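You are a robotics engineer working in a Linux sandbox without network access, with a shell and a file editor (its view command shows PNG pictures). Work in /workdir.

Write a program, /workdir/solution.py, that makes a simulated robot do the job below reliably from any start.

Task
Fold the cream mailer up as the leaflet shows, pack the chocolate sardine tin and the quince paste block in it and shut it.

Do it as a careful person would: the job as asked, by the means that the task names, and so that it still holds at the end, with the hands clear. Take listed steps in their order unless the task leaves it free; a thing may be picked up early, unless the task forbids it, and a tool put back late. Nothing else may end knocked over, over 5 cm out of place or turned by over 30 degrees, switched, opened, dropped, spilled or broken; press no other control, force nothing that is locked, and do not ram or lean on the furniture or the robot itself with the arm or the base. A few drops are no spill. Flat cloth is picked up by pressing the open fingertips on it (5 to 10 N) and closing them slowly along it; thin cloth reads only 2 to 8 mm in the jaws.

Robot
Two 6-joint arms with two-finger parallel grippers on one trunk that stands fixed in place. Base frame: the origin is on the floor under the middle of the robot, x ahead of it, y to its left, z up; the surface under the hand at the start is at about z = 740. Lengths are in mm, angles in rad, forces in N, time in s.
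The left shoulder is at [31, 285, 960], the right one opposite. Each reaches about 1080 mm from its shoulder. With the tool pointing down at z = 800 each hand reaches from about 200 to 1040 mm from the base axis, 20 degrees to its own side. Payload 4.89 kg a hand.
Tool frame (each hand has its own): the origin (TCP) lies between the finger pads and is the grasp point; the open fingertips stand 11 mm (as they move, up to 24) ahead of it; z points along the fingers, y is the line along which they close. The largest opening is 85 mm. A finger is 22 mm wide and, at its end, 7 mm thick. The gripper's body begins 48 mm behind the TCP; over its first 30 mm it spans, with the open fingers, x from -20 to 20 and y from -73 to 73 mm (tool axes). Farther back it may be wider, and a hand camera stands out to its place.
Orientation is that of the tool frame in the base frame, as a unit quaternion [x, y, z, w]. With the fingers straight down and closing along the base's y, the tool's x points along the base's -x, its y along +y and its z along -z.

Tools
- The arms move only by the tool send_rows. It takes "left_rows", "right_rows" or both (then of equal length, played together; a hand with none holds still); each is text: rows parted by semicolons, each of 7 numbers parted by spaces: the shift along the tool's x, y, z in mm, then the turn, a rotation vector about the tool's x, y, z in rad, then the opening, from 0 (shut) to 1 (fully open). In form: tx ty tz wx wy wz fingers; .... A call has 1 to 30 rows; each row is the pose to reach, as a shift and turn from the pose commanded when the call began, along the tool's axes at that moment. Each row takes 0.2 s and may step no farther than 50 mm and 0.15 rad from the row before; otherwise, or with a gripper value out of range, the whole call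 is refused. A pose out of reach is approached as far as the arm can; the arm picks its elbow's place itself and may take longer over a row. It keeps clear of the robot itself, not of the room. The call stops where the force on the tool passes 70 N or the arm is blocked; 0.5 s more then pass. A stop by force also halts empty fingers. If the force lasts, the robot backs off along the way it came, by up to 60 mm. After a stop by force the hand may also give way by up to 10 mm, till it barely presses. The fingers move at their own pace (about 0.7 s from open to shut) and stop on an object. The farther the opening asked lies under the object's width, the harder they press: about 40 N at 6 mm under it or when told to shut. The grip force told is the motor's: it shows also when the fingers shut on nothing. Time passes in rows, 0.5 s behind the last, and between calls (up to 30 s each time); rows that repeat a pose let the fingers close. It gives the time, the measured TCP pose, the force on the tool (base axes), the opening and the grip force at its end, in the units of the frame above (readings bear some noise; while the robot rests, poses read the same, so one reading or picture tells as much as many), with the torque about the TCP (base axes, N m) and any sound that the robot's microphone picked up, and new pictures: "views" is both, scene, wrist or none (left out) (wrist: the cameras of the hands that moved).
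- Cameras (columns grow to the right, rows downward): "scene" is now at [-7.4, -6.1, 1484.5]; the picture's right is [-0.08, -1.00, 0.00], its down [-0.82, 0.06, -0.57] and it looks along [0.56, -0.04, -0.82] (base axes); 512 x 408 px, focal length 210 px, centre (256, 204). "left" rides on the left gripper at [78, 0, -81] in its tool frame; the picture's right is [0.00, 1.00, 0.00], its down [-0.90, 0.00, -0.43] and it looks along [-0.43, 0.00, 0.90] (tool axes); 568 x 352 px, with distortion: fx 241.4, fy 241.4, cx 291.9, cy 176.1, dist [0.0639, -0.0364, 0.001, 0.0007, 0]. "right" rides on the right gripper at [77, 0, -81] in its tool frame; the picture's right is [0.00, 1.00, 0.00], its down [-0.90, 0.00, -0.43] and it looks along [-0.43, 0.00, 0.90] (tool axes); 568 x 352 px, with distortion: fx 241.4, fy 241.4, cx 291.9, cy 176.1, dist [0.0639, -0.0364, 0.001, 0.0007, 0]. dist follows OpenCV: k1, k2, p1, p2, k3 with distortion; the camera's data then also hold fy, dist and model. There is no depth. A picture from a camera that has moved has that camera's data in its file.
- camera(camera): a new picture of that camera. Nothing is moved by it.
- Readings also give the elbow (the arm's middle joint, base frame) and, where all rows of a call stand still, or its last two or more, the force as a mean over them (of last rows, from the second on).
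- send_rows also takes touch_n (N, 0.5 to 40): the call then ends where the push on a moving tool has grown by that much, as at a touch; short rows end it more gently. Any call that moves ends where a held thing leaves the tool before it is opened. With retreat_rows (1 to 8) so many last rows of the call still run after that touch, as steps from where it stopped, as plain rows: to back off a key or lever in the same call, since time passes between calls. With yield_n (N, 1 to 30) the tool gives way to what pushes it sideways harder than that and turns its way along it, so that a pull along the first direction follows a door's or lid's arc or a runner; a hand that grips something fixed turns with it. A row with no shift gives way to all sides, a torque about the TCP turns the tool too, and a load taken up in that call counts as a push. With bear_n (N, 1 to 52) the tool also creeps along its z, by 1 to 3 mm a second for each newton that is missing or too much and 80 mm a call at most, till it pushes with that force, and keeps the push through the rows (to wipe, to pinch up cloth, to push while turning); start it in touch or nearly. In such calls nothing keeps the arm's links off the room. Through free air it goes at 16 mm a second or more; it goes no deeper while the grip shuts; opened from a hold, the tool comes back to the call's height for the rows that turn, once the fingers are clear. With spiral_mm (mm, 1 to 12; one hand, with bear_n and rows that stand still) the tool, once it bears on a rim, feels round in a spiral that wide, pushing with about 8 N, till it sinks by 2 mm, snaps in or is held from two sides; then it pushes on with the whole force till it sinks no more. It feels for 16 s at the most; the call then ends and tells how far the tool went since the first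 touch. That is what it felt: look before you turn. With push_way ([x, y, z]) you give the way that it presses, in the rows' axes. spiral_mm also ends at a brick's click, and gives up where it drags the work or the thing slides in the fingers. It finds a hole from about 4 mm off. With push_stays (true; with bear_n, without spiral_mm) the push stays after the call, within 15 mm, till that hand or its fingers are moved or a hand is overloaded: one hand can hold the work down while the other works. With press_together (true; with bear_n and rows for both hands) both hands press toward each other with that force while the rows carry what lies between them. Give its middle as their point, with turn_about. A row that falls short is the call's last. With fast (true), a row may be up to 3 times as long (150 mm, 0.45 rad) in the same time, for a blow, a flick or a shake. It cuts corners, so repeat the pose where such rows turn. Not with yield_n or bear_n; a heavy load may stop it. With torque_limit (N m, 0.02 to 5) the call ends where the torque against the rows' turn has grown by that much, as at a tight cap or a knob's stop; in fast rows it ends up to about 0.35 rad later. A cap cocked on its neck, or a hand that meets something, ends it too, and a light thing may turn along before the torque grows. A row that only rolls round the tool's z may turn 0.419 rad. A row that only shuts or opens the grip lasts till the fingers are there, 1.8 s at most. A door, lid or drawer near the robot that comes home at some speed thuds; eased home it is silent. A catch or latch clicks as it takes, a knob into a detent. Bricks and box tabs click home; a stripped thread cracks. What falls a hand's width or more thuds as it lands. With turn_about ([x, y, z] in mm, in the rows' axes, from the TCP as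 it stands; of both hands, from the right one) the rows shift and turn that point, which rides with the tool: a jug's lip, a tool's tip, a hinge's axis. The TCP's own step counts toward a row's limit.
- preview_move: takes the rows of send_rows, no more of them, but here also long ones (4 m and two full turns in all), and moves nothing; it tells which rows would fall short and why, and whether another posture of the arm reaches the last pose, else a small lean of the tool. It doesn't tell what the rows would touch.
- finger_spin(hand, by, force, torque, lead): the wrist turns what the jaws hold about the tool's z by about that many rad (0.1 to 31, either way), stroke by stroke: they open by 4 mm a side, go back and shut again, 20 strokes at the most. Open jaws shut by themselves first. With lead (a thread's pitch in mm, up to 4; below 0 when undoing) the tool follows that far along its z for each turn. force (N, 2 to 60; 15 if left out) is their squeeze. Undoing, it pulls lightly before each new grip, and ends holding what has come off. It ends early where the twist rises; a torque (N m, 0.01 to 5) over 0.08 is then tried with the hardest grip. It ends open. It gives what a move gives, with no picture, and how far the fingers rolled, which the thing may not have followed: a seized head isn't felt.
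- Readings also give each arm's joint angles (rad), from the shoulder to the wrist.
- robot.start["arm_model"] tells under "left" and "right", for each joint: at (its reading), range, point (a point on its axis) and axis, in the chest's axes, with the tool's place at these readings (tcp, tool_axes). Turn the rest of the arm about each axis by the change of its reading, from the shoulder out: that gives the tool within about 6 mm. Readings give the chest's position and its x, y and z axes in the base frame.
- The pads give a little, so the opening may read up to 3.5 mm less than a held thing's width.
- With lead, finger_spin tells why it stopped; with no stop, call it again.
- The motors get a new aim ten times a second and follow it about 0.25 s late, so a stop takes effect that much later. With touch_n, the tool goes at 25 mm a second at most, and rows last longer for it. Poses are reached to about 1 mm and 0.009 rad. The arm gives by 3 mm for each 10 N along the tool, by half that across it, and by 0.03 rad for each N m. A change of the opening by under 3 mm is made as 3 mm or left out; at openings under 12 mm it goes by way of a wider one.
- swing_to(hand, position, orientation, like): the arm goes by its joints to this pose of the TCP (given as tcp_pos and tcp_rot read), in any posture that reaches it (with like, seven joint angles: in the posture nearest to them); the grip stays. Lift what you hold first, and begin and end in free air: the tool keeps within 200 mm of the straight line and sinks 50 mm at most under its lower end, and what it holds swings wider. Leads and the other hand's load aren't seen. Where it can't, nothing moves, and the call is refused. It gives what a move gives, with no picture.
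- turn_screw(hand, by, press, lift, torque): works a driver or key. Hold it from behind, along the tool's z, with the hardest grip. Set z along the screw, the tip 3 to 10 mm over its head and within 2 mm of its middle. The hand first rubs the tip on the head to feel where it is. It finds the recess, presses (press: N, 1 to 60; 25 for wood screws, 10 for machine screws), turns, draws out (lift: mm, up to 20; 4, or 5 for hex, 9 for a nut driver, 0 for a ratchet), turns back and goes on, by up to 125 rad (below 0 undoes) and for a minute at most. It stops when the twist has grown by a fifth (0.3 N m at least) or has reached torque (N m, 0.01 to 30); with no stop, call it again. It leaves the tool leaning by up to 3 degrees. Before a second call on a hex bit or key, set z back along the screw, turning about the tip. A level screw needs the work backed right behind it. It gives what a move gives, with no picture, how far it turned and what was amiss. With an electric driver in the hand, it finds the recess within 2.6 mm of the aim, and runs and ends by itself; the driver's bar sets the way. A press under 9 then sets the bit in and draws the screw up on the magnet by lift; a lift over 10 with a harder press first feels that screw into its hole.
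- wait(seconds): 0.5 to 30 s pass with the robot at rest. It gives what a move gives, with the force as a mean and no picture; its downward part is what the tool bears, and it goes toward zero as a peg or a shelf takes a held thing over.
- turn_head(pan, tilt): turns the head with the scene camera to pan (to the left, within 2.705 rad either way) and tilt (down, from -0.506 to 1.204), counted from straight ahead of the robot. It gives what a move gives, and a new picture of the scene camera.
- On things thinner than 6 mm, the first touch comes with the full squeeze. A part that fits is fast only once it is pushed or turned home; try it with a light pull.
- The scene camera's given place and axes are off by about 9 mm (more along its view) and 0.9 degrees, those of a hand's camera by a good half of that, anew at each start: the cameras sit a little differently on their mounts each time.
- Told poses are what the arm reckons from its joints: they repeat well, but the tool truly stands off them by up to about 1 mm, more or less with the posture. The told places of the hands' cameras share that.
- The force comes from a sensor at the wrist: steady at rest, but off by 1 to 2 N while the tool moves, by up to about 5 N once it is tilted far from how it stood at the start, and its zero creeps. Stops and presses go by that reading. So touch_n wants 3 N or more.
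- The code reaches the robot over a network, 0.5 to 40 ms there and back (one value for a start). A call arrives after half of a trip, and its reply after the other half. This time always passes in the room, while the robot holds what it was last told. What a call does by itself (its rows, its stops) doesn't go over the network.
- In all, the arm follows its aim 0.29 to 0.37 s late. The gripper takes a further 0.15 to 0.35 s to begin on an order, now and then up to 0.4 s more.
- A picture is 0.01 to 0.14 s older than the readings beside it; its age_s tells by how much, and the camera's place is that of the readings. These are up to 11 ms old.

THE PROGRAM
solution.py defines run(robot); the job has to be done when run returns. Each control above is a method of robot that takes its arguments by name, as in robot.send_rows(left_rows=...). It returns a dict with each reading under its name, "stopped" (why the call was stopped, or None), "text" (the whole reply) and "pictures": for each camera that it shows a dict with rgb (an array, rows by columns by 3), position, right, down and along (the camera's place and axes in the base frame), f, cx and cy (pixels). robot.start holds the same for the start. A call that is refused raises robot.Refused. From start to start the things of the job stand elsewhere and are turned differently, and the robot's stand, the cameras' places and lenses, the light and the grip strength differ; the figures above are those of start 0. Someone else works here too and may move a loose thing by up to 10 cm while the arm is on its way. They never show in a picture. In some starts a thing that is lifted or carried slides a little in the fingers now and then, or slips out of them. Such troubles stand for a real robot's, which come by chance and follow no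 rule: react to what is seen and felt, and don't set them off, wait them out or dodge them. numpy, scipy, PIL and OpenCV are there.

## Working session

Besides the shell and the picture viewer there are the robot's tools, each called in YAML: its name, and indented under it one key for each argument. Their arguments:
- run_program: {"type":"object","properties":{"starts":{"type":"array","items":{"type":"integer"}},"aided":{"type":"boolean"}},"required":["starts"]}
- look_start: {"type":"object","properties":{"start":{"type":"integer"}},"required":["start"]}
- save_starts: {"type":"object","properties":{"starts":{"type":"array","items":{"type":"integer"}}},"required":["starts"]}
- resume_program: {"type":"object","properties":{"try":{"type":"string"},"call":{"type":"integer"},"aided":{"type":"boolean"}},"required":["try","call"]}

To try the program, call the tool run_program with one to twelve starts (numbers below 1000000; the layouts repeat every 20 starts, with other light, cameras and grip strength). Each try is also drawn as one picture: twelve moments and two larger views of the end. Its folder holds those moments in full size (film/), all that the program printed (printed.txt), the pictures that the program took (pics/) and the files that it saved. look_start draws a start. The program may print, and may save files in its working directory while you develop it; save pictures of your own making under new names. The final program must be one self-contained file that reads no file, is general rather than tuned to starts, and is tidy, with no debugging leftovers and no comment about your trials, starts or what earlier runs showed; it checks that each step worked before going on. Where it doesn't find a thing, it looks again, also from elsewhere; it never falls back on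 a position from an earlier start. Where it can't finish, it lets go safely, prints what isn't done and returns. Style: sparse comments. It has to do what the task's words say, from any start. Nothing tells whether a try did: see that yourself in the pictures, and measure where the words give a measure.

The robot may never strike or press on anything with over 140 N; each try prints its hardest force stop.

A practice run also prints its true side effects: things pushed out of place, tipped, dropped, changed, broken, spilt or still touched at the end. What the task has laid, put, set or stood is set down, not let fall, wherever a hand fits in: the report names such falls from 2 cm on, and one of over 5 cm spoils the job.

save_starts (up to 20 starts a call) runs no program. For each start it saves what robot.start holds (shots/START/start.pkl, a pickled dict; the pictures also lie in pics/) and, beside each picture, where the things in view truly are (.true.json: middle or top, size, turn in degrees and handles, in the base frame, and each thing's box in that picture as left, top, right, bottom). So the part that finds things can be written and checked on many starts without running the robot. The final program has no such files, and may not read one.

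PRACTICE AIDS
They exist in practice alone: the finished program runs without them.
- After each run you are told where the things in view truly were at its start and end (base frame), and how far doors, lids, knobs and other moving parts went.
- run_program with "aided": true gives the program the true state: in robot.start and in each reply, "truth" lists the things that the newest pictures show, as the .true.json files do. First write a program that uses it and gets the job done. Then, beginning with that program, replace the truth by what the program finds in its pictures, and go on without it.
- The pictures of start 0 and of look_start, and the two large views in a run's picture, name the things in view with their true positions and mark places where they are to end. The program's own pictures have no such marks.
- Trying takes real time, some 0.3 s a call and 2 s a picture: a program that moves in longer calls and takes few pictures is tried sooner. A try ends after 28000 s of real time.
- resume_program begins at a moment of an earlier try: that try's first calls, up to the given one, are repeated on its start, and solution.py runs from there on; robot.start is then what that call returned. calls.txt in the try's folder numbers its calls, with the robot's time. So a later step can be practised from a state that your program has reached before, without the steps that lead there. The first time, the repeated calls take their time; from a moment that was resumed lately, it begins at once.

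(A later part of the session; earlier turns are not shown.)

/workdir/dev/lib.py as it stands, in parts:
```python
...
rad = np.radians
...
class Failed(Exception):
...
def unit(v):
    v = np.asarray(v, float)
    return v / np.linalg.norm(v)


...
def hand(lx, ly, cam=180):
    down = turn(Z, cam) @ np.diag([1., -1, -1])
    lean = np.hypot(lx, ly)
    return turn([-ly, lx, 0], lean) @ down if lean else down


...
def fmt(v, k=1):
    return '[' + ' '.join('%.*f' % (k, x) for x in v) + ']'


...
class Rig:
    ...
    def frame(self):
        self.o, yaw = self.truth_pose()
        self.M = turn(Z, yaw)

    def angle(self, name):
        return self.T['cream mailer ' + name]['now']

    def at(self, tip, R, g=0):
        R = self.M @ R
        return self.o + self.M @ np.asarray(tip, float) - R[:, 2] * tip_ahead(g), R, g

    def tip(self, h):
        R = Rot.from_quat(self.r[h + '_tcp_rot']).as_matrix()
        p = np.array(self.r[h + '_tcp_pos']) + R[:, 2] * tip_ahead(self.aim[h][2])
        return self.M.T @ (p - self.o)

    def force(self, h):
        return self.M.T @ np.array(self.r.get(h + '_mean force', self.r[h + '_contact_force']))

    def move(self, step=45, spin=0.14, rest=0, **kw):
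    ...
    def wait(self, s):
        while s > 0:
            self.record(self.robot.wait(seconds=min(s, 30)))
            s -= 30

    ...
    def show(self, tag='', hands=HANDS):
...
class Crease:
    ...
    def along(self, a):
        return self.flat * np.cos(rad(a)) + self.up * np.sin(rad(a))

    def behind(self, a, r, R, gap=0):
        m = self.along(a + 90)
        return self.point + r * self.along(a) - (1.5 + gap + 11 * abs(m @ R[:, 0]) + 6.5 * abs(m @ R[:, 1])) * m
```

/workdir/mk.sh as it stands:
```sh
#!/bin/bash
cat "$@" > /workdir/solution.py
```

```bash
cd /workdir
cat dev/g1.py dev/g2.py dev/g3.py | head -120
```

```text
import sys; sys.path.insert(0,'dev')
from geo import *
def on(H,u,n,a,r,R,gap=0):
    d=np.array(u)*np.cos(rad(a))+np.array(n)*np.sin(rad(a)); m=-np.array(u)*np.sin(rad(a))+np.array(n)*np.cos(rad(a))
    return np.array(H)+r*d-(1.5+gap+11*abs(m@R[:,0])+6.5*abs(m@R[:,1]))*m
def c(name,A,L=None,R=None,touch=(),skip=()):
    s=name
    if L: s+=' L%.0f %s'%clear(A,*L,touch=touch,skip=skip)
    if R: s+=' R%.0f %s'%clear(A,*R,touch=touch,skip=skip)
    if L and R: s+=' LR%.0f'%hands_clear(L,R)
    survey(s+' |',**{k:v for k,v in(('left',L),('right',R)) if v})
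if __name__=='__main__':
  for HL in (((15,25,9),hand(25,20,180),0),((15,25,9),hand(25,20,90),0)):
    for cam in (-90,180):
      c('lift',{},HL,((-135,-35,0),hand(0,0,cam),0),touch=('base','front'))
      for lean in((-25,0),(-25,-15)):
        R=hand(*lean,cam)
        c('under',{'front':17},HL,((-128,-35,8),R,0),touch=('base','front'))
        c('over',{'front':135},HL,(on((-59,-35,1.5),(-1,0,0),(0,0,1),135,52,R),R,0),touch=('base','front'))
      print()
from g1 import *
HL=((15,25,9),hand(25,20,180),0)
for cam in (-90,180,0):
  for lean in((0,0),(-10,0),(-8,-15)):
        R=hand(*lean,cam)
        c('under %d %s'%(cam,lean),{'front':17},HL,((-128,-35,8),R,0),touch=('base','front'))
print('back')
for HR in (((-15,-10,9),hand(-10,-20,180),0),((-10,-20,9),hand(-12,-10,180),0)):
  c('lift',{'front':91},((239,99,0),hand(0,0,90),0),HR,touch=('base','wingL','lid'))
  c('lift',{'front':91},((243,95,0),hand(0,0,0),0),HR,touch=('base','wingL','lid'))
  for lid in (-40,-50,-60):
    R=hand(40,10,0)
    c('over %d'%lid,{'front':91,'back':135,'lid':lid},(on((59,20,1.5),(1,0,0),(0,0,1),135,50,R),R,0),HR,touch=('base','back'))
    print('    lid-holder',clear({'front':91,'back':135,'lid':lid},*HR,touch=('base',),skip=('front','back','base')))
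from g1 import *
HR=((-10,-20,9),hand(-12,-10,180),0)
for lean in(45,52):
    R=hand(lean,10,90)
    c('over',{'front':91,'back':135,'lid':-56},(on((59,20,1.5),(1,0,0),(0,0,1),135,50,R),R,0),HR,touch=('base','back'))
PR=((-59,-45,33),hand(0,-25,-90),0.03)
for lid in(-25,-8):
  print('back ear, lid',lid)
  for a in(0,30,60,90,120,150):
    res=[]
    for lx in(-30,-15,0):
      for ly in(15,30,45):
        for cam in(90,135,180):
          for z in(20,35):
            R=hand(lx,ly,cam); A={'front':90,'back':90,'lid':lid,'beL':a}
            tip=on((59,90,z),(0,1,0),(-1,0,0),a,40,R); v=clear(A,tip,R,0,touch=('beL',),skip=('base','outR','inR','topR','wingR','beR','feR'))
            res.append((v[0],v[1],lx,ly,cam,z))
    res.sort(reverse=True); print(a,' '.join('%.0f:%s(%d,%d,%d,z%d)'%r for r in res[:5]))
```

View /workdir/runs/020_start1/film.png

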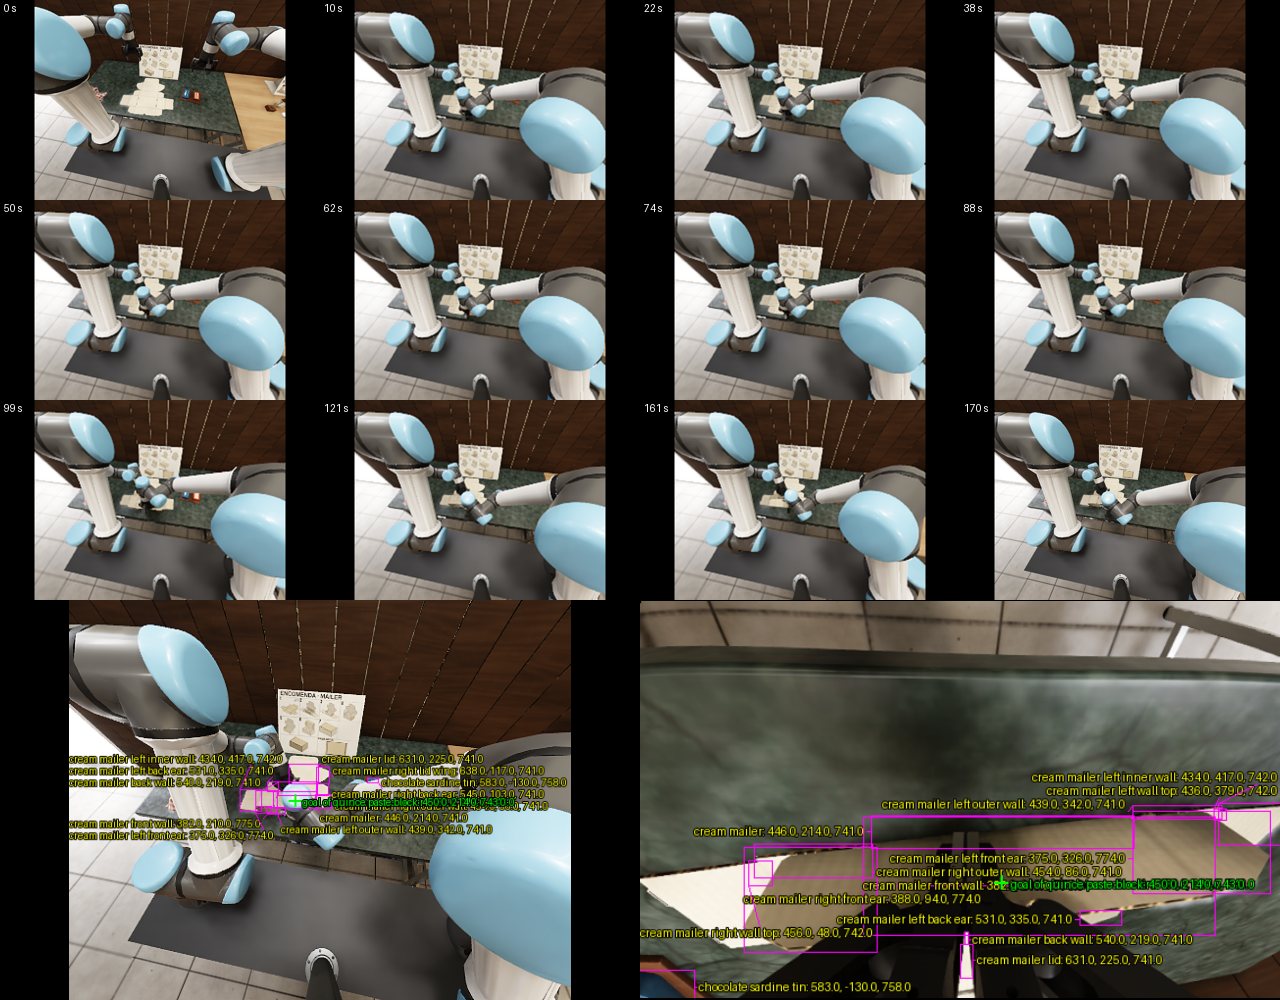

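```bash
cd /workdir && cat > dev/job.py <<'EOF'


def ramp(v, a, b):
    return float(np.clip((v - a) / (b - a), 0, 1))


def park(b, h, z=190):
    s = SIDE[h]
    return b.at([-30, 210 * s, z], hand(0, 10 * s, 180 - 45 * s))


def back_off(b, h, d):
    p, R, g = b.aim[h]
    return p - R[:, 2] * d, R, g


def catch_edge(b, h, edge, out, R, push=7):
    p = np.array([*edge, 0.]) + out * (11 * abs(out @ R[:, 0]) + 6.5 * abs(out @ R[:, 1]) + 3)
    b.move(**{h: [b.at(p + 15 * Z, R), b.at(p + 5 * Z, R)]}, rest=2)
    zero = b.force(h)
    b.move(**{h: b.at(p - 1.2 * Z, R)}, step=3, rest=2)
    floor = b.tip(h)[2]
    tr = 'floor %.1f F%.1f:' % (floor, (b.force(h) - zero)[2])
    p[2] = floor + 0.2
    b.move(**{h: b.at(p, R)}, rest=1)
    for _ in range(12):
        z, f = b.tip(h)[2] - floor, (b.force(h) - zero) @ out
        tr += ' %.1f/%.0f' % (z, f)
        if z > 1.4:
            break
        if f > push - 1:
            print(tr)
            return p, zero
        p[2] += np.clip(0.2 - z, -0.4, 0.4) * 0.7
        p -= out * (1.3 if f < 1.5 else min(1.3, (push - f) / 4 + 0.2))
        b.move(**{h: b.at(p, R)}, rest=1)
    print(tr)
    return None, zero


def lift_edge(b, h, edge, out, R, flat, radius, top, shrink, push=7):
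    for _ in range(4):
        p, zero = catch_edge(b, h, edge, out, R, push)
        held = False
        if p is not None:
            arc = [p + (radius - shrink(a)) * (flat * np.cos(rad(a)) + Z * np.sin(rad(a))) - radius * flat
                   for a in np.linspace(0, top, int(rad(top) * radius / 6) + 2)[1:]]
            b.move(**{h: [b.at(q, R) for q in arc]}, rest=1)
            held = np.linalg.norm(b.force(h) - zero) > 2.5
            b.show('lifted', [h])
        q = b.tip(h)
        b.move(**{h: [b.at(q + out * 8 + 6 * Z, R), b.at(np.r_[np.array(edge) + out[:2] * 22, q[2] + 6], R)]})
        if held:
            return
    raise Failed('the flap would not lift off the table')


def press(b, h, xy, R, **others):
    b.move(**{h: [b.at([*xy, 110], R), b.at([*xy, 15], R)]}, **others, rest=1)
    b.move(**{h: b.at([*xy, -6], R)}, step=5, rest=1)


def front_wall(b):
    y, R = -35, hand(2, 0)
    press(b, 'left', (20, 5), hand(25, 20), right=[b.at([-145, y, 110], R), b.at([-145, y, 20], R)])
    lift_edge(b, 'right', (-128, y), -X, R, -X, 69, 55, lambda a: min(a / 10, 1 + a / 100))
    c = Crease([-59, y, 1.5], -X, Z)
    path = []
    for a in range(12, 139, 7):
        R = hand(-8 - 17 * ramp(a, 30, 90), -10 * ramp(a, 12, 72))
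        low = np.array([-68.5 - 69 * np.cos(rad(a)), y, 69 * np.sin(rad(a)) - 10])
        k = ramp(a, 40, 70)
        path.append(b.at(low * (1 - k) + k * c.behind(a, 53, R), R))
    b.move(right=[b.at([-145, y, 5], hand(-8, 0))] + path, rest=2); b.show('over')
    b.wait(5)
    b.move(right=path[:6:-2]); b.show('rest', ['right'])
    b.move(left=back_off(b, 'left', 110), right=b.at([-110, -35, 120], hand(-12, -10)))


def back_wall(b):
    out = unit([0.947, 0.321, 0])
    R = hand(-2 * out[0], -2 * out[1], 109)
    edge = np.array([227.5, 99])
    press(b, 'right', (-10, -5), hand(-12, -10), left=[b.at([150, 110, 110], R), b.at([*edge + out[:2] * 15, 30], R)])
    b.show('hold')
    lift_edge(b, 'left', edge, out, R, X, 168, 36, lambda a: a / 8 + (a / 18) ** 2, 6)
    b.show('rest', ['left'])
    c = Crease([59, 99, 1.5], X, Z)
    path = [b.at([245, 99, 12], hand(25, 0, 90)), b.at([222, 99, 8], hand(30, 0, 90))]
    path += [b.at(c.point + (160 - a / 4) * c.along(a), hand(30 + a / 3, 0, 90)) for a in range(10, 61, 10)]
    b.move(left=path); b.show('up')
    R = hand(50, 10, 90)
    c = Crease([59, 15, 1.5], X, Z)
    b.move(left=[b.at(c.behind(66, 110, R) + 60 * Y, R), b.at(c.behind(70, 53, R), R)], step=20); b.show('down')
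    path = [b.at(c.behind(a, 53, R), R) for a in range(75, 139, 7)]
    b.move(left=path[:6]); b.show('mid')
    b.move(left=path[6:], rest=2, views='both'); b.show('over')
    b.wait(5)
    b.move(left=path[::-2] + [b.at(c.behind(55, 53, R), R)], views='both'); b.show('rest')
    b.move(left=[b.at([170, 60, 45], R), b.at([190, 200, 70], hand(30, 10, 90)), park(b, 'left')], right=[back_off(b, 'right', 120)], views='both'); b.show('off')


SIDE = {'left': 1, 'right': -1}


def run(robot):
    b = Rig(robot); b.frame()
    try:
        front_wall(b); b.frame()
        back_wall(b); b.frame()
    except Failed as e:
        print('failed', e)
    print('real', time.time() - b.t0)
EOF
./mk.sh dev/lib.py dev/job.py
```

```text
(no output)
```

run_program:
  starts: [1,4]
  aided: true

```text
start 1: the program ran to its end; ended at 75 s after 46 calls; force stops 0; side effects: parcel is still touched; picture: runs/021_start1/film.png
truly, at the start (base frame, mm): cream mailer middle [444.0, 214.0, 741.0], turned -87.0 degrees; chocolate sardine tin middle [583.0, -130.0, 758.0], turned -12.0 degrees; cream mailer inside top [448.0, 214.0, 743.0], turned -87.0 degrees; quince paste block middle [571.0, -223.0, 758.0], turned -5.0 degrees; cream mailer left lid wing middle [623.0, 332.0, 741.0], turned to 0.0 degrees (shut 90.0, open 0.0); order board middle [577.0, -177.0, 744.0], turned -8.0 degrees; cream mailer left back ear middle [530.0, 335.0, 741.0], turned to 0.0 degrees (shut 90.0, open 0.0); cream mailer lid middle [629.0, 224.0, 741.0], turned to -0.0 degrees (shut 90.0, open 0.0); cream mailer tuck flap middle [717.0, 229.0, 741.0], turned to -0.0 degrees (shut 90.0, open 0.0); cream mailer back wall middle [538.0, 219.0, 741.0], turned to -0.0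 degrees (shut 90.0, open 0.0); cream mailer left outer wall middle [437.0, 342.0, 741.0], turned to -0.0 degrees (shut 90.0, open 0.0); leaflet middle [863.0, 169.0, 873.0], turned -89.0 degrees; cream mailer left wall top middle [435.0, 379.0, 741.0], turned to 0.0 degrees (shut 90.0, open 0.0); cream mailer right inner wall middle [455.0, 11.0, 741.0], turned to 0.0 degrees (shut 90.0, open 0.0); cream mailer right lid wing middle [635.0, 117.0, 741.0], turned to 0.0 degrees (shut 90.0, open 0.0); cream mailer left inner wall middle [433.0, 417.0, 741.0], turned to 0.0 degrees (shut 90.0, open 0.0)
truly, at the end (base frame, mm): cream mailer middle [447.0, 216.0, 741.0], turned -87.0 degrees; chocolate sardine tin middle [583.0, -130.0, 758.0], turned -12.0 degrees; cream mailer front wall middle [382.0, 213.0, 775.0], turned to 78.3 degrees (shut 90.0, open 0.0); cream mailer back wall middle [541.0, 221.0, 741.0], turned to -0.0 degrees (shut 90.0, open 0.0); cream mailer right front ear middle [388.0, 96.0, 774.0], turned to -1.3 degrees (shut 90.0, open 0.0); cream mailer right outer wall middle [454.0, 88.0, 742.0], turned to 0.0 degrees (shut 90.0, open 0.0); cream mailer left lid wing middle [626.0, 334.0, 750.0], turned to 0.7 degrees (shut 90.0, open 0.0); cream mailer left front ear middle [375.0, 329.0, 774.0], turned to -1.3 degrees (shut 90.0, open 0.0); cream mailer left outer wall middle [440.0, 344.0, 742.0], turned to 0.0 degrees (shut 90.0, open 0.0); cream mailer tuck flap middle [719.0, 231.0, 762.0], turned to -0.0 degrees (shut 90.0, open 0.0); cream mailer right back ear middle [546.0, 105.0, 742.0], turned to 0.0 degrees (shut 90.0, open 0.0); cream mailer right wall top middle [457.0, 51.0, 742.0], turned to -0.0 degrees (shut 90.0, open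 0.0); cream mailer left back ear middle [533.0, 338.0, 742.0], turned to 0.0 degrees (shut 90.0, open 0.0); cream mailer lid middle [632.0, 227.0, 749.0], turned to 8.0 degrees (shut 90.0, open 0.0); cream mailer left wall top middle [438.0, 382.0, 742.0], turned to 0.0 degrees (shut 90.0, open 0.0); cream mailer right inner wall middle [459.0, 13.0, 742.0], turned to -0.0 degrees (shut 90.0, open 0.0)
truly, parts that move: cream mailer left lid wing turns from 90 (shut) to 0 (open) degrees: 0 at the start, 0 to 0.7 on the way, 0.7 at the end; cream mailer left back ear turns from 90 (shut) to 0 (open) degrees: 0 at the start, 0 to 0 on the way, 0 at the end; cream mailer lid turns from 90 (shut) to 0 (open) degrees: -0 at the start, -0 to 8 on the way, 8 at the end; cream mailer tuck flap turns from 90 (shut) to 0 (open) degrees: -0 at the start, -0 to -0 on the way, -0 at the end; cream mailer back wall turns from 90 (shut) to 0 (open) degrees: -0 at the start, -0 to 0.2 on the way, -0 at the end; cream mailer left outer wall turns from 90 (shut) to 0 (open) degrees: -0 at the start, -0 to -0 on the way, 0 at the end; cream mailer left wall top turns from 90 (shut) to 0 (open) degrees: 0 at the start, 0 to 0 on the way, 0 at the end; cream mailer right inner wall turns from 90 (shut) to 0 (open) degrees: 0 at the start, 0 to 0 on the way, -0 at the end
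floor 0.6 F3.4: 0.3/0 0.7/0 0.2/0 0.6/1 0.1/3 0.1/7
#11 17s lifted R[-109.1 -35.4 58.2] F[-8.5 -2.5 4.6] M[0.4 -0.2 0.3] t0 fw=56
#13 24s over L[20.6 5.4 7.1] F[-9.8 1.5 44.9] R[-25.1 -35.4 42.8] F[-3.3 1.0 1.1] M[0.6 -0.2 0.3] t0 fw=135 lfe=-1 rfe=-1
#15 32s rest R[-91.1 -35.3 46.3] F[0.4 0.4 -0.6] M[0.8 -0.3 0.3] t0 fw=78 lfe=-1 rfe=-1
#18 39s hold L[241.8 104.0 30.6] F[-0.6 0.5 0.5] R[-10.4 -4.9 4.7] F[-3.2 -5.0 22.2] M[0.0 0.0 -0.0] t0 fw=78 lfe=-1 rfe=-1
floor -0.3 F1.9: 0.2/-0 0.8/0 1.4/1
floor -0.0 F1.3: 0.2/0 0.7/1 1.7/2
floor -0.1 F2.6: 0.2/-0 0.6/-0 1.3/1 2.5/1
floor -0.1 F1.2: 0.3/0 0.5/2 0.2/4 0.7/4 0.7/6
#45 74s lifted L[194.0 100.8 93.0] F[0.4 0.7 0.4] M[0.0 0.2 0.1] t0 fw=78 lfe=-1 lwing=1 l=8 rfe=-1
failed the flap would not lift off the table
real 133.66197538375854

start 4: the program ran to its end; ended at 120 s after 63 calls; force stops 0; side effects: none; picture: runs/021_start4/film.png
truly, at the start (base frame, mm): cream mailer middle [367.0, 135.0, 741.0], turned -96.0 degrees; chocolate sardine tin middle [404.0, -269.0, 758.0], turned -128.0 degrees; cream mailer inside top [371.0, 135.0, 743.0], turned -96.0 degrees; quince paste block middle [326.0, -217.0, 758.0], turned -121.0 degrees; cream mailer left lid wing middle [562.0, 224.0, 741.0], turned to 0.0 degrees (shut 90.0, open 0.0); cream mailer left back ear middle [470.0, 242.0, 741.0], turned to 0.0 degrees (shut 90.0, open 0.0); cream mailer lid middle [551.0, 117.0, 741.0], turned to -0.0 degrees (shut 90.0, open 0.0); cream mailer back wall middle [460.0, 126.0, 741.0], turned to -0.0 degrees (shut 90.0, open 0.0); cream mailer left outer wall middle [379.0, 262.0, 741.0], turned to -0.0 degrees (shut 90.0, open 0.0); cream mailer tuck flap middle [639.0, 109.0, 741.0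], turned to -0.0 degrees (shut 90.0, open 0.0); cream mailer left wall top middle [383.0, 300.0, 741.0], turned to 0.0 degrees (shut 90.0, open 0.0); cream mailer left inner wall middle [386.0, 337.0, 741.0], turned to 0.0 degrees (shut 90.0, open 0.0); cream mailer right lid wing middle [541.0, 10.0, 741.0], turned to 0.0 degrees (shut 90.0, open 0.0); cream mailer right back ear middle [447.0, 10.0, 741.0], turned to 0.0 degrees (shut 90.0, open 0.0); leaflet middle [802.0, 117.0, 873.0], turned -90.0 degrees; cream mailer left front ear middle [286.0, 260.0, 741.0], turned to -0.0 degrees (shut 90.0, open 0.0)
truly, at the end (base frame, mm): cream mailer middle [298.0, 132.0, 741.0], turned -103.0 degrees; chocolate sardine tin middle [404.0, -269.0, 758.0], turned -128.0 degrees; cream mailer inside top [302.0, 132.0, 743.0], turned -103.0 degrees; quince paste block middle [326.0, -217.0, 758.0], turned -121.0 degrees; cream mailer tuck flap middle [408.0, 108.0, 901.0], turned to -35.9 degrees (shut 90.0, open 0.0); cream mailer lid middle [408.0, 108.0, 817.0], turned to 86.5 degrees (shut 90.0, open 0.0); cream mailer right lid wing middle [389.0, 2.0, 818.0], turned to -8.9 degrees (shut 90.0, open 0.0); cream mailer back wall middle [388.0, 112.0, 751.0], turned to 16.1 degrees (shut 90.0, open 0.0); cream mailer front wall middle [234.0, 147.0, 775.0], turned to 77.4 degrees (shut 90.0, open 0.0); cream mailer left lid wing middle [436.0, 212.0, 818.0], turned to -8.9 degrees (shut 90.0, open 0.0); cream mailer right back ear middle [362.0, -1.0, 751.0], turned to 0.1 degrees (shut 90.0, open 0.0); cream mailer right front ear middle [208.0, 33.0, 774.0], turned to -0.1 degrees (shut 90.0, open 0.0); cream mailer right outer wall middle [270.0, 8.0, 742.0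], turned to 0.0 degrees (shut 90.0, open 0.0); cream mailer left back ear middle [412.0, 226.0, 751.0], turned to 0.0 degrees (shut 90.0, open 0.0); cream mailer left front ear middle [259.0, 260.0, 774.0], turned to -0.1 degrees (shut 90.0, open 0.0); cream mailer left outer wall middle [326.0, 257.0, 742.0], turned to 0.1 degrees (shut 90.0, open 0.0)
truly, parts that move: cream mailer left lid wing turns from 90 (shut) to 0 (open) degrees: 0 at the start, -22.8 to 11.1 on the way, -8.9 at the end; cream mailer left back ear turns from 90 (shut) to 0 (open) degrees: 0 at the start, 0 to 0.1 on the way, 0 at the end; cream mailer lid turns from 90 (shut) to 0 (open) degrees: -0 at the start, -0 to 144.9 on the way, 86.5 at the end; cream mailer back wall turns from 90 (shut) to 0 (open) degrees: -0 at the start, -0 to 38.1 on the way, 16.1 at the end; cream mailer left outer wall turns from 90 (shut) to 0 (open) degrees: -0 at the start, -0 to 0.1 on the way, 0.1 at the end; cream mailer tuck flap turns from 90 (shut) to 0 (open) degrees: -0 at the start, -88.5 to -0 on the way, -35.9 at the end; cream mailer left wall top turns from 90 (shut) to 0 (open) degrees: 0 at the start, 0 to 0 on the way, 0 at the end; cream mailer left inner wall turns from 90 (shut) to 0 (open) degrees: 0 at the start, 0 to 0 on the way, -0 at the end
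floor 0.5 F2.1: 0.1/-0 0.8/0 1.0/-0 0.1/1 0.2/4 0.2/7
#11 20s lifted R[-106.1 -35.2 55.9] F[-0.5 -0.2 -0.6] M[0.5 -0.3 0.6] t0 
floor 0.4 F3.8: 0.1/-0 0.4/-0 0.7/-0 0.8/0 0.1/2 0.2/8
#21 34s lifted R[-105.8 -35.1 55.5] F[-0.2 -0.0 0.4] M[1.3 -0.2 0.6] t0 
floor 0.2 F2.8: 0.1/0 0.9/0 0.8/1 0.3/0 0.6/0 0.3/5 0.3/4 0.3/8
#33 51s lifted R[-107.2 -35.2 57.9] F[-9.7 -1.2 7.8] M[1.9 -0.4 0.7] t0 fw=56
#35 57s over L[22.0 5.2 7.0] F[-3.9 -0.3 42.4] R[-24.3 -35.3 42.7] F[-2.6 1.9 2.5] M[2.1 -0.5 0.8] t0 fw=134
#37 64s rest R[-91.0 -35.4 47.0] F[-0.6 0.4 0.5] M[2.1 -0.5 0.8] t0 fw=78
#40 71s hold L[241.5 103.5 30.0] F[-0.4 0.2 0.3] R[-10.2 -4.9 4.9] F[-2.3 -5.5 22.7] M[0.0 0.0 0.0] t0 fw=78
floor -0.1 F2.1: -0.0/-2 0.0/2 0.1/4 0.5/6
#47 84s lifted L[194.5 100.7 93.3] F[0.2 0.0 0.3] M[-0.2 -0.0 0.2] t0 fw=78 lwing=1 l=9
floor -0.1 F3.1: 0.0/0 0.2/1 0.2/3 0.0/7
#55 98s lifted L[194.9 101.5 93.4] F[3.9 1.3 1.0] M[-0.2 -0.0 0.2] t0 bw=13 fw=78 lwing=11 l=38
#56 99s rest L[248.4 105.8 99.0] F[-0.5 0.1 -0.2] M[-0.2 -0.0 0.2] t0 fw=78 lwing=1 l=9
#57 102s up L[131.6 98.3 127.0] F[1.6 0.0 -1.1] R[-12.3 -4.6 4.7] F[-7.6 -5.7 23.9] M[-5.3 -1.3 0.9] t0 bw=27 fw=78 lwing=2 l=55
#58 104s down L[87.6 16.8 50.4] F[10.3 4.5 5.1] R[-12.3 -4.7 4.8] F[-8.8 -5.4 23.6] M[-5.3 -1.3 0.9] t0 bw=6 fw=78 lwing=1 l=126 tf=-10
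#59 106s mid L[50.9 15.0 56.5] F[13.9 -1.5 10.9] R[-12.2 -4.6 4.8] F[-9.4 -5.4 23.4] M[-5.3 -1.3 0.9] t0 bw=22 fw=78 lwing=-2 l=137 rwing=-2 tf=-78
#60 108s over L[33.0 14.9 50.7] F[23.2 -2.2 35.8] R[-12.3 -4.6 4.7] F[-9.4 -4.8 23.4] M[-5.3 -1.2 0.9] t0 bw=38 fw=78 lwing=-12 l=142 rwing=-12 tf=-86
#62 116s rest L[95.4 15.3 40.0] F[0.2 -0.8 1.1] R[-12.3 -4.5 4.7] F[-8.1 -5.2 23.5] M[-5.5 -1.2 1.1] t0 bw=19 fw=78 lwing=-10 l=136 rwing=-10 tf=-38
#63 120s off L[-29.5 210.2 190.9] F[0.9 -0.1 -0.2] R[-34.6 -25.4 109.9] F[-0.4 0.5 -0.2] M[-71.4 -10.4 -7.7] t0 bw=16 fw=77 lwing=-9 l=86 rwing=-9 tf=-36
real 220.23011779785156
```

```bash
cd /workdir
cat > dev/e7.py <<'EOF'


def touch_floor(b, h, p, R):
    b.move(**{h: [b.at(p + 15 * Z, R), b.at(p + 5 * Z, R)]}, rest=2)
    zero = b.force(h)
    b.move(**{h: b.at(p - 1.5 * Z, R)}, step=3, rest=2)
    return b.tip(h)[2], zero


def creep_in(b, h, p, out, R, floor, zero, push):
    q = p + out * 11 + (floor + 1.2) * Z
    b.move(**{h: [b.at(q + Z, R), b.at(q, R), b.at(q - out * 2.5, R), b.at(q - out * 5, R)]}, rest=1)
    q -= out * 5
    tr = ''
    for _ in range(14):
        z, f = b.tip(h)[2] - floor, (b.force(h) - zero) @ out
        tr += ' %.1f/%.0f' % (z, f)
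        if f > push - 1 or (f > 2 and z > 1.4):
            break
        q[2] += np.clip(0.15 - z, -0.8, 0.4) * 0.7
        q -= out * (2 if (q - p) @ out > 1.5 else 1.2 if f < 1.5 else min(1.2, (push - f) / 4 + 0.2))
        b.move(**{h: b.at(q, R)}, rest=1)
    return q, tr


def hold(b, h, xy, R, n=42):
    p = np.array([*xy, -5.])
    b.move(**{h: [b.at([*xy, 110], R), b.at([*xy, 15], R)]}, rest=1)
    zero = b.force(h)[2]
    b.move(**{h: b.at(p, R)}, step=5, rest=1)
    p[2] -= np.clip((n - b.force(h)[2] + zero) / 3.3, -3, 8)
    b.move(**{h: b.at(p, R)}, step=3, rest=1)


def trials(b, h, edge, out, R, names, variants):
    p = np.array([*edge, 0.]) + out * (11 * abs(out @ R[:, 0]) + 6.5 * abs(out @ R[:, 1]))
    floor, zero = touch_floor(b, h, p + out * 3, R)
    print('floor %.1f' % floor, fmt(b.force(h) - zero))
    b.move(**{h: b.at(p + out * 3 + 4 * Z, R)})
    for kind, N, bias in variants:
        q, tr = creep_in(b, h, p, out, R, floor, zero, N)
        t0 = b.tip(h)
        P = lambda z: q + z * Z - out * (bias * min(z / 2, 1) + z * z / 140)
        if kind == 'fast':
            b.move(**{h: [b.at(P(z), R) for z in (6, 11)]}, rest=1)
        elif kind == 'slow':
            b.move(**{h: [b.at(P(z), R) for z in (1, 2, 3.5, 5.5, 8, 11)]}, rest=1)
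        elif kind == 'step':
            tr += ' ^'
            for z in (1, 2, 3.5, 5.5, 8, 11):
                b.move(**{h: b.at(P(z), R)}, rest=1)
                tr += ' %.1f,%.1f/%.0f' % ((t0 - b.tip(h)) @ out, (b.tip(h) - t0)[2], (b.force(h) - zero) @ out)
        else:
            b.move(**{h: [b.at(q + z * Z, R) for z in (1, 2, 3.5, 5.5, 8, 11)]}, rest=1, bear_n=N, push_way=list(R.T @ -out))
        print(kind, N, bias, tr, '| in%.1f ->' % ((p - t0) @ out), fmt([b.angle(n) for n in names]), 'F', fmt(b.force(h) - zero))
        t = b.tip(h)
        b.move(**{h: [b.at(t + out * 6, R), b.at(t + out * 12, R)]})


def run(robot):
    b = Rig(robot); b.frame()
    V = [('step', 7, 0.5), ('fast', 7, 1), ('slow', 7, 0.5), ('slow', 5, 1), ('slow', 7, 1.2), ('bear', 7, 0)]
    R = hand(2, 0)
    b.move(right=b.at([-145, -35, 110], R), left=b.at([20, 5, 110], hand(25, 20)), views='both'); b.frame()
    hold(b, 'left', (20, 5), hand(25, 20))
    b.show('hold')
    trials(b, 'right', (-128, -35), -X, R, ['front wall'], V)
    b.show()
    b.move(left=b.at([20, 5, 110], hand(25, 20)), right=b.at([-145, -35, 110], R))
    out = unit([0.947, 0.321, 0])
    R = hand(-2 * out[0], -2 * out[1], 109)
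    b.move(left=b.at([240, 104, 110], R), right=b.at([-10, -5, 110], hand(-12, -10)), views='both'); b.frame()
    hold(b, 'right', (-10, -5), hand(-12, -10))
    b.show('hold')
    trials(b, 'left', (227.5, 99), out, R, ['lid', 'left lid wing'], V)
    b.show()
EOF
./mk.sh dev/lib.py dev/e7.py
```

```text
(no output)
```

run_program:
  starts: [1,4]
  aided: true

```text
start 1: the program ran to its end; ended at 151 s after 124 calls; force stops 0; side effects: parcel is still touched; picture: runs/022_start1/film.png
truly, at the start (base frame, mm): cream mailer middle [444.0, 214.0, 741.0], turned -87.0 degrees; chocolate sardine tin middle [583.0, -130.0, 758.0], turned -12.0 degrees; cream mailer inside top [448.0, 214.0, 743.0], turned -87.0 degrees; quince paste block middle [571.0, -223.0, 758.0], turned -5.0 degrees; cream mailer left lid wing middle [623.0, 332.0, 741.0], turned to 0.0 degrees (shut 90.0, open 0.0); order board middle [577.0, -177.0, 744.0], turned -8.0 degrees; cream mailer left back ear middle [530.0, 335.0, 741.0], turned to 0.0 degrees (shut 90.0, open 0.0); cream mailer lid middle [629.0, 224.0, 741.0], turned to -0.0 degrees (shut 90.0, open 0.0); cream mailer tuck flap middle [717.0, 229.0, 741.0], turned to -0.0 degrees (shut 90.0, open 0.0); cream mailer back wall middle [538.0, 219.0, 741.0], turned to -0.0 degrees (shut 90.0, open 0.0); cream mailer left outer wall middle [437.0, 342.0, 741.0], turned to -0.0 degrees (shut 90.0, open 0.0); leaflet middle [863.0, 169.0, 873.0], turned -89.0 degrees; cream mailer left wall top middle [435.0, 379.0, 741.0], turned to 0.0 degrees (shut 90.0, open 0.0); cream mailer right inner wall middle [455.0, 11.0, 741.0], turned to 0.0 degrees (shut 90.0, open 0.0); cream mailer right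 lid wing middle [635.0, 117.0, 741.0], turned to 0.0 degrees (shut 90.0, open 0.0); cream mailer left inner wall middle [433.0, 417.0, 741.0], turned to 0.0 degrees (shut 90.0, open 0.0)
truly, at the end (base frame, mm): cream mailer middle [446.0, 214.0, 741.0], turned -87.0 degrees; chocolate sardine tin middle [583.0, -130.0, 758.0], turned -12.0 degrees; cream mailer inside top [450.0, 215.0, 743.0], turned -87.0 degrees; cream mailer left lid wing middle [625.0, 332.0, 742.0], turned to 1.3 degrees (shut 90.0, open 0.0); cream mailer front wall middle [352.0, 209.0, 742.0], turned to 0.2 degrees (shut 90.0, open 0.0); cream mailer back wall middle [539.0, 220.0, 742.0], turned to 0.0 degrees (shut 90.0, open 0.0); cream mailer tuck flap middle [719.0, 230.0, 742.0], turned to 0.0 degrees (shut 90.0, open 0.0); cream mailer right outer wall middle [453.0, 87.0, 741.0], turned to 0.0 degrees (shut 90.0, open 0.0); cream mailer lid middle [631.0, 225.0, 742.0], turned to -0.0 degrees (shut 90.0, open 0.0); cream mailer right front ear middle [360.0, 93.0, 742.0], turned to -0.0 degrees (shut 90.0, open 0.0); cream mailer left outer wall middle [438.0, 342.0, 741.0], turned to 0.0 degrees (shut 90.0, open 0.0); cream mailer left front ear middle [347.0, 325.0, 742.0], turned to -0.0 degrees (shut 90.0, open 0.0); cream mailer right back ear middle [544.0, 103.0, 742.0], turned to 0.0 degrees (shut 90.0, open 0.0); cream mailer left back ear middle [531.0, 336.0, 742.0], turned to 0.0 degrees (shut 90.0, open 0.0); cream mailer right wall top middle [455.0, 49.0, 742.0], turned to -0.0 degrees (shut 90.0, open 0.0); cream mailer left wall top middle [436.0, 380.0, 742.0], turned to -0.0 degrees (shut 90.0, open 0.0)
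truly, parts that move: cream mailer left lid wing turns from 90 (shut) to 0 (open) degrees: 0 at the start, -0.1 to 3 on the way, 1.3 at the end; cream mailer left back ear turns from 90 (shut) to 0 (open) degrees: 0 at the start, 0 to 0 on the way, 0 at the end; cream mailer lid turns from 90 (shut) to 0 (open) degrees: -0 at the start, -0.1 to 2.3 on the way, -0 at the end; cream mailer tuck flap turns from 90 (shut) to 0 (open) degrees: -0 at the start, -0 to 0.1 on the way, 0 at the end; cream mailer back wall turns from 90 (shut) to 0 (open) degrees: -0 at the start, -0 to 2.7 on the way, 0 at the end; cream mailer left outer wall turns from 90 (shut) to 0 (open) degrees: -0 at the start, -0 to -0 on the way, 0 at the end; cream mailer left wall top turns from 90 (shut) to 0 (open) degrees: 0 at the start, 0 to 0 on the way, -0 at the end; cream mailer right inner wall turns from 90 (shut) to 0 (open) degrees: 0 at the start, 0 to 0 on the way, 0 at the end
#4 7s hold L[20.3 5.5 7.0] F[-10.5 1.0 45.3] R[-145.9 -35.2 110.4] F[-0.6 -0.1 0.2] M[0.0 0.0 0.0] t0 
floor 0.4 [-1.0 -0.8 4.2]
step 7 0.5  1.3/0 0.9/0 0.4/1 0.6/0 0.3/3 0.2/7 ^ 0.0,0.0/6 0.2,0.5/6 0.2,2.2/6 0.2,4.1/6 0.6,6.1/6 0.7,9.4/7 | in0.3 -> [7.9] F [-7.1 -0.6 -2.1]
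fast 7 1  1.4/0 0.7/0 0.1/0 0.7/1 0.3/3 0.3/4 0.2/7 | in0.5 -> [7.7] F [-9.9 1.2 -1.8]
slow 7 0.5  1.6/1 0.9/0 0.2/0 0.4/1 0.4/2 0.2/5 0.2/7 | in0.9 -> [7.5] F [-8.1 -0.7 -2.5]
slow 5 1  1.7/1 1.2/0 0.5/1 0.1/1 0.3/2 0.1/5 | in0.7 -> [8.4] F [-5.5 2.2 -2.8]
slow 7 1.2  1.5/0 0.8/0 0.5/0 0.2/0 0.0/2 0.1/4 0.1/5 0.1/7 | in1.3 -> [8.0] F [-11.0 -1.1 -1.6]
bear 7 0  1.8/1 1.3/1 0.9/1 0.2/2 0.1/2 0.1/4 0.2/5 0.2/8 | in1.5 -> [7.2] F [-3.6 0.3 -2.7]
#66 79s  L[21.5 5.3 6.9] F[-7.4 0.8 43.9] R[-146.6 -35.5 11.1] F[0.1 -0.3 -0.5] M[1.2 -0.1 0.2] t0 
#71 89s hold L[238.3 103.9 110.9] F[-0.1 0.3 0.5] R[-9.0 -4.3 5.1] F[-6.0 -7.7 32.9] M[0.0 0.0 -0.0] t0 
floor -0.1 [-0.5 0.8 1.7]
step 7 0.5  1.2/-0 0.6/1 0.3/0 0.9/4 0.4/6 0.4/6 0.4/6 ^ 0.0,0.2/7 0.5,1.7/8 0.4,3.5/7 0.5,5.1/8 0.7,7.8/9 0.9,10.4/9 | in-1.5 -> [2.2 1.5] F [7.9 4.4 -0.7]
fast 7 1  1.0/1 0.6/1 0.5/1 -0.1/3 1.1/6 | in-1.1 -> [2.2 2.9] F [7.3 4.6 -0.9]
slow 7 0.5  1.4/1 0.7/1 0.1/1 0.8/4 0.9/6 0.3/7 | in-1.5 -> [2.2 2.6] F [7.7 4.0 -0.8]
slow 5 1  1.1/2 0.6/1 0.2/1 -0.1/4 | in-2.0 -> [2.1 3.0] F [4.9 3.7 -1.1]
slow 7 1.2  1.3/0 0.3/1 0.3/1 0.9/4 1.0/6 | in-1.6 -> [2.3 2.8] F [7.6 3.7 -0.6]
bear 7 0  1.2/1 0.7/0 0.1/1 0.3/4 0.5/5 0.7/6 | in-1.6 -> [1.8 2.8] F [5.3 3.6 -1.2]
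#124 152s  L[243.6 104.5 11.1] F[-0.4 0.2 0.3] R[-8.6 -3.6 5.1] F[-4.8 -5.7 32.8] M[0.4 0.4 0.1] t0 lwing=1

start 4: the program ran to its end; ended at 160 s after 122 calls; force stops 0; side effects: parcel is still touched; picture: runs/022_start4/film.png
truly, at the start (base frame, mm): cream mailer middle [367.0, 135.0, 741.0], turned -96.0 degrees; chocolate sardine tin middle [404.0, -269.0, 758.0], turned -128.0 degrees; cream mailer inside top [371.0, 135.0, 743.0], turned -96.0 degrees; quince paste block middle [326.0, -217.0, 758.0], turned -121.0 degrees; cream mailer left lid wing middle [562.0, 224.0, 741.0], turned to 0.0 degrees (shut 90.0, open 0.0); cream mailer left back ear middle [470.0, 242.0, 741.0], turned to 0.0 degrees (shut 90.0, open 0.0); cream mailer lid middle [551.0, 117.0, 741.0], turned to -0.0 degrees (shut 90.0, open 0.0); cream mailer back wall middle [460.0, 126.0, 741.0], turned to -0.0 degrees (shut 90.0, open 0.0); cream mailer left outer wall middle [379.0, 262.0, 741.0], turned to -0.0 degrees (shut 90.0, open 0.0); cream mailer tuck flap middle [639.0, 109.0, 741.0], turned to -0.0 degrees (shut 90.0, open 0.0); cream mailer left wall top middle [383.0, 300.0, 741.0], turned to 0.0 degrees (shut 90.0, open 0.0); cream mailer left inner wall middle [386.0, 337.0, 741.0], turned to 0.0 degrees (shut 90.0, open 0.0); cream mailer right lid wing middle [541.0, 10.0, 741.0], turned to 0.0 degrees (shut 90.0, open 0.0); cream mailer right back ear middle [447.0, 10.0, 741.0], turned to 0.0 degrees (shut 90.0, open 0.0); leaflet middle [802.0, 117.0, 873.0], turned -90.0 degrees; cream mailer left front ear middle [286.0, 260.0, 741.0], turned to -0.0 degrees (shut 90.0, open 0.0)
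truly, at the end (base frame, mm): cream mailer middle [368.0, 135.0, 741.0], turned -95.0 degrees; chocolate sardine tin middle [404.0, -269.0, 758.0], turned -128.0 degrees; cream mailer inside top [372.0, 135.0, 743.0], turned -95.0 degrees; quince paste block middle [326.0, -217.0, 758.0], turned -121.0 degrees; cream mailer left lid wing middle [563.0, 225.0, 742.0], turned to 1.3 degrees (shut 90.0, open 0.0); cream mailer front wall middle [276.0, 144.0, 742.0], turned to 0.1 degrees (shut 90.0, open 0.0); cream mailer back wall middle [462.0, 127.0, 742.0], turned to 0.0 degrees (shut 90.0, open 0.0); cream mailer tuck flap middle [641.0, 110.0, 742.0], turned to 0.1 degrees (shut 90.0, open 0.0); cream mailer right outer wall middle [356.0, 8.0, 741.0], turned to 0.0 degrees (shut 90.0, open 0.0); cream mailer lid middle [553.0, 118.0, 742.0], turned to -0.0 degrees (shut 90.0, open 0.0); cream mailer right front ear middle [266.0, 28.0, 742.0], turned to -0.0 degrees (shut 90.0, open 0.0); cream mailer left outer wall middle [380.0, 263.0, 742.0], turned to 0.0 degrees (shut 90.0, open 0.0); cream mailer left front ear middle [288.0, 260.0, 742.0], turned to -0.0 degrees (shut 90.0, open 0.0); cream mailer right back ear middle [449.0, 11.0, 742.0], turned to 0.0 degrees (shut 90.0, open 0.0); cream mailer left back ear middle [471.0, 243.0, 742.0], turned to 0.0 degrees (shut 90.0, open 0.0); cream mailer right wall top middle [353.0, -30.0, 742.0], turned to -0.0 degrees (shut 90.0, open 0.0)
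truly, parts that move: cream mailer left lid wing turns from 90 (shut) to 0 (open) degrees: 0 at the start, 0 to 2.9 on the way, 1.3 at the end; cream mailer left back ear turns from 90 (shut) to 0 (open) degrees: 0 at the start, 0 to 0 on the way, 0 at the end; cream mailer lid turns from 90 (shut) to 0 (open) degrees: -0 at the start, -0 to 2.6 on the way, -0 at the end; cream mailer back wall turns from 90 (shut) to 0 (open) degrees: -0 at the start, -0 to 2.5 on the way, 0 at the end; cream mailer left outer wall turns from 90 (shut) to 0 (open) degrees: -0 at the start, -0 to -0 on the way, 0 at the end; cream mailer tuck flap turns from 90 (shut) to 0 (open) degrees: -0 at the start, -0 to 0.1 on the way, 0.1 at the end; cream mailer left wall top turns from 90 (shut) to 0 (open) degrees: 0 at the start, 0 to 0 on the way, -0 at the end; cream mailer left inner wall turns from 90 (shut) to 0 (open) degrees: 0 at the start, 0 to 0 on the way, -0 at the end
#4 8s hold L[19.6 5.1 7.1] F[-8.8 -0.1 44.1] R[-145.1 -34.9 110.5] F[0.5 -0.0 -0.9] M[0.0 0.0 0.0] t0 
floor 0.3 [-0.7 -0.8 4.2]
step 7 0.5  2.0/0 1.1/0 0.3/0 0.5/1 0.6/3 0.4/5 0.4/8 ^ -0.0,0.0/8 0.1,0.9/8 0.0,2.8/8 0.1,4.3/7 0.5,6.8/7 0.9,9.6/9 | in0.5 -> [8.0] F [-9.2 0.6 -1.2]
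fast 7 1  1.7/0 0.8/1 0.3/0 0.5/0 0.6/2 0.1/5 0.1/5 0.2/8 | in0.8 -> [8.5] F [-9.7 1.6 -1.4]
slow 7 0.5  1.7/0 1.2/0 0.7/1 0.1/1 0.1/0 0.2/4 0.2/4 0.2/7 | in1.1 -> [8.2] F [-8.6 1.0 -1.4]
slow 5 1  1.6/0 0.9/0 0.3/1 0.5/0 0.7/1 0.0/3 0.0/3 0.1/4 | in1.1 -> [8.6] F [-8.7 0.8 -1.6]
slow 7 1.2  1.3/0 0.7/0 1.3/1 0.5/0 0.2/1 0.3/1 0.2/5 0.3/8 | in1.5 -> [8.5] F [-9.7 0.5 -0.4]
bear 7 0  1.9/1 1.0/1 0.5/1 0.5/1 -0.1/1 0.2/1 0.2/5 0.2/5 0.2/8 | in1.6 -> [3.1] F [-1.4 -0.5 -0.5]
#72 92s  L[21.2 4.8 7.2] F[-5.0 -0.5 42.8] R[-146.7 -35.3 11.8] F[0.3 0.2 -0.3] M[1.4 -0.1 0.5] t0 
#77 101s hold L[239.4 101.3 110.3] F[-0.7 -0.3 0.0] R[-7.7 -4.1 4.8] F[-3.7 -8.5 34.5] M[0.0 0.0 0.0] t0 
floor 0.1 [-0.9 0.5 2.5]
step 7 0.5  1.7/-0 0.9/0 0.5/1 0.3/5 0.3/7 ^ 0.5,0.9/7 0.3,1.7/7 0.3,3.3/7 0.5,5.2/7 0.7,8.6/9 1.1,11.1/10 | in-1.7 -> [2.6 1.7] F [8.9 3.5 -0.6]
fast 7 1  1.7/1 0.7/0 0.0/3 0.9/7 | in-1.6 -> [2.4 2.7] F [8.3 3.6 -0.9]
slow 7 0.5  1.4/0 0.9/0 0.2/2 0.0/6 | in-1.6 -> [2.1 2.8] F [6.4 3.7 -0.8]
slow 5 1  1.2/0 0.6/0 -0.1/1 0.8/6 | in-1.8 -> [2.5 2.9] F [8.5 3.3 -0.6]
slow 7 1.2  1.0/0 0.7/0 0.1/1 0.7/6 | in-1.5 -> [2.5 2.9] F [9.0 3.6 -0.9]
bear 7 0  1.0/0 0.5/0 -0.1/1 0.8/6 | in-1.7 -> [2.2 2.7] F [6.2 3.8 -1.2]
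#122 160s  L[244.4 103.8 11.5] F[-0.3 -0.3 0.0] R[-7.7 -3.5 4.7] F[-3.5 -6.4 34.4] M[-0.1 0.6 -0.0] t0 lwing=1
```

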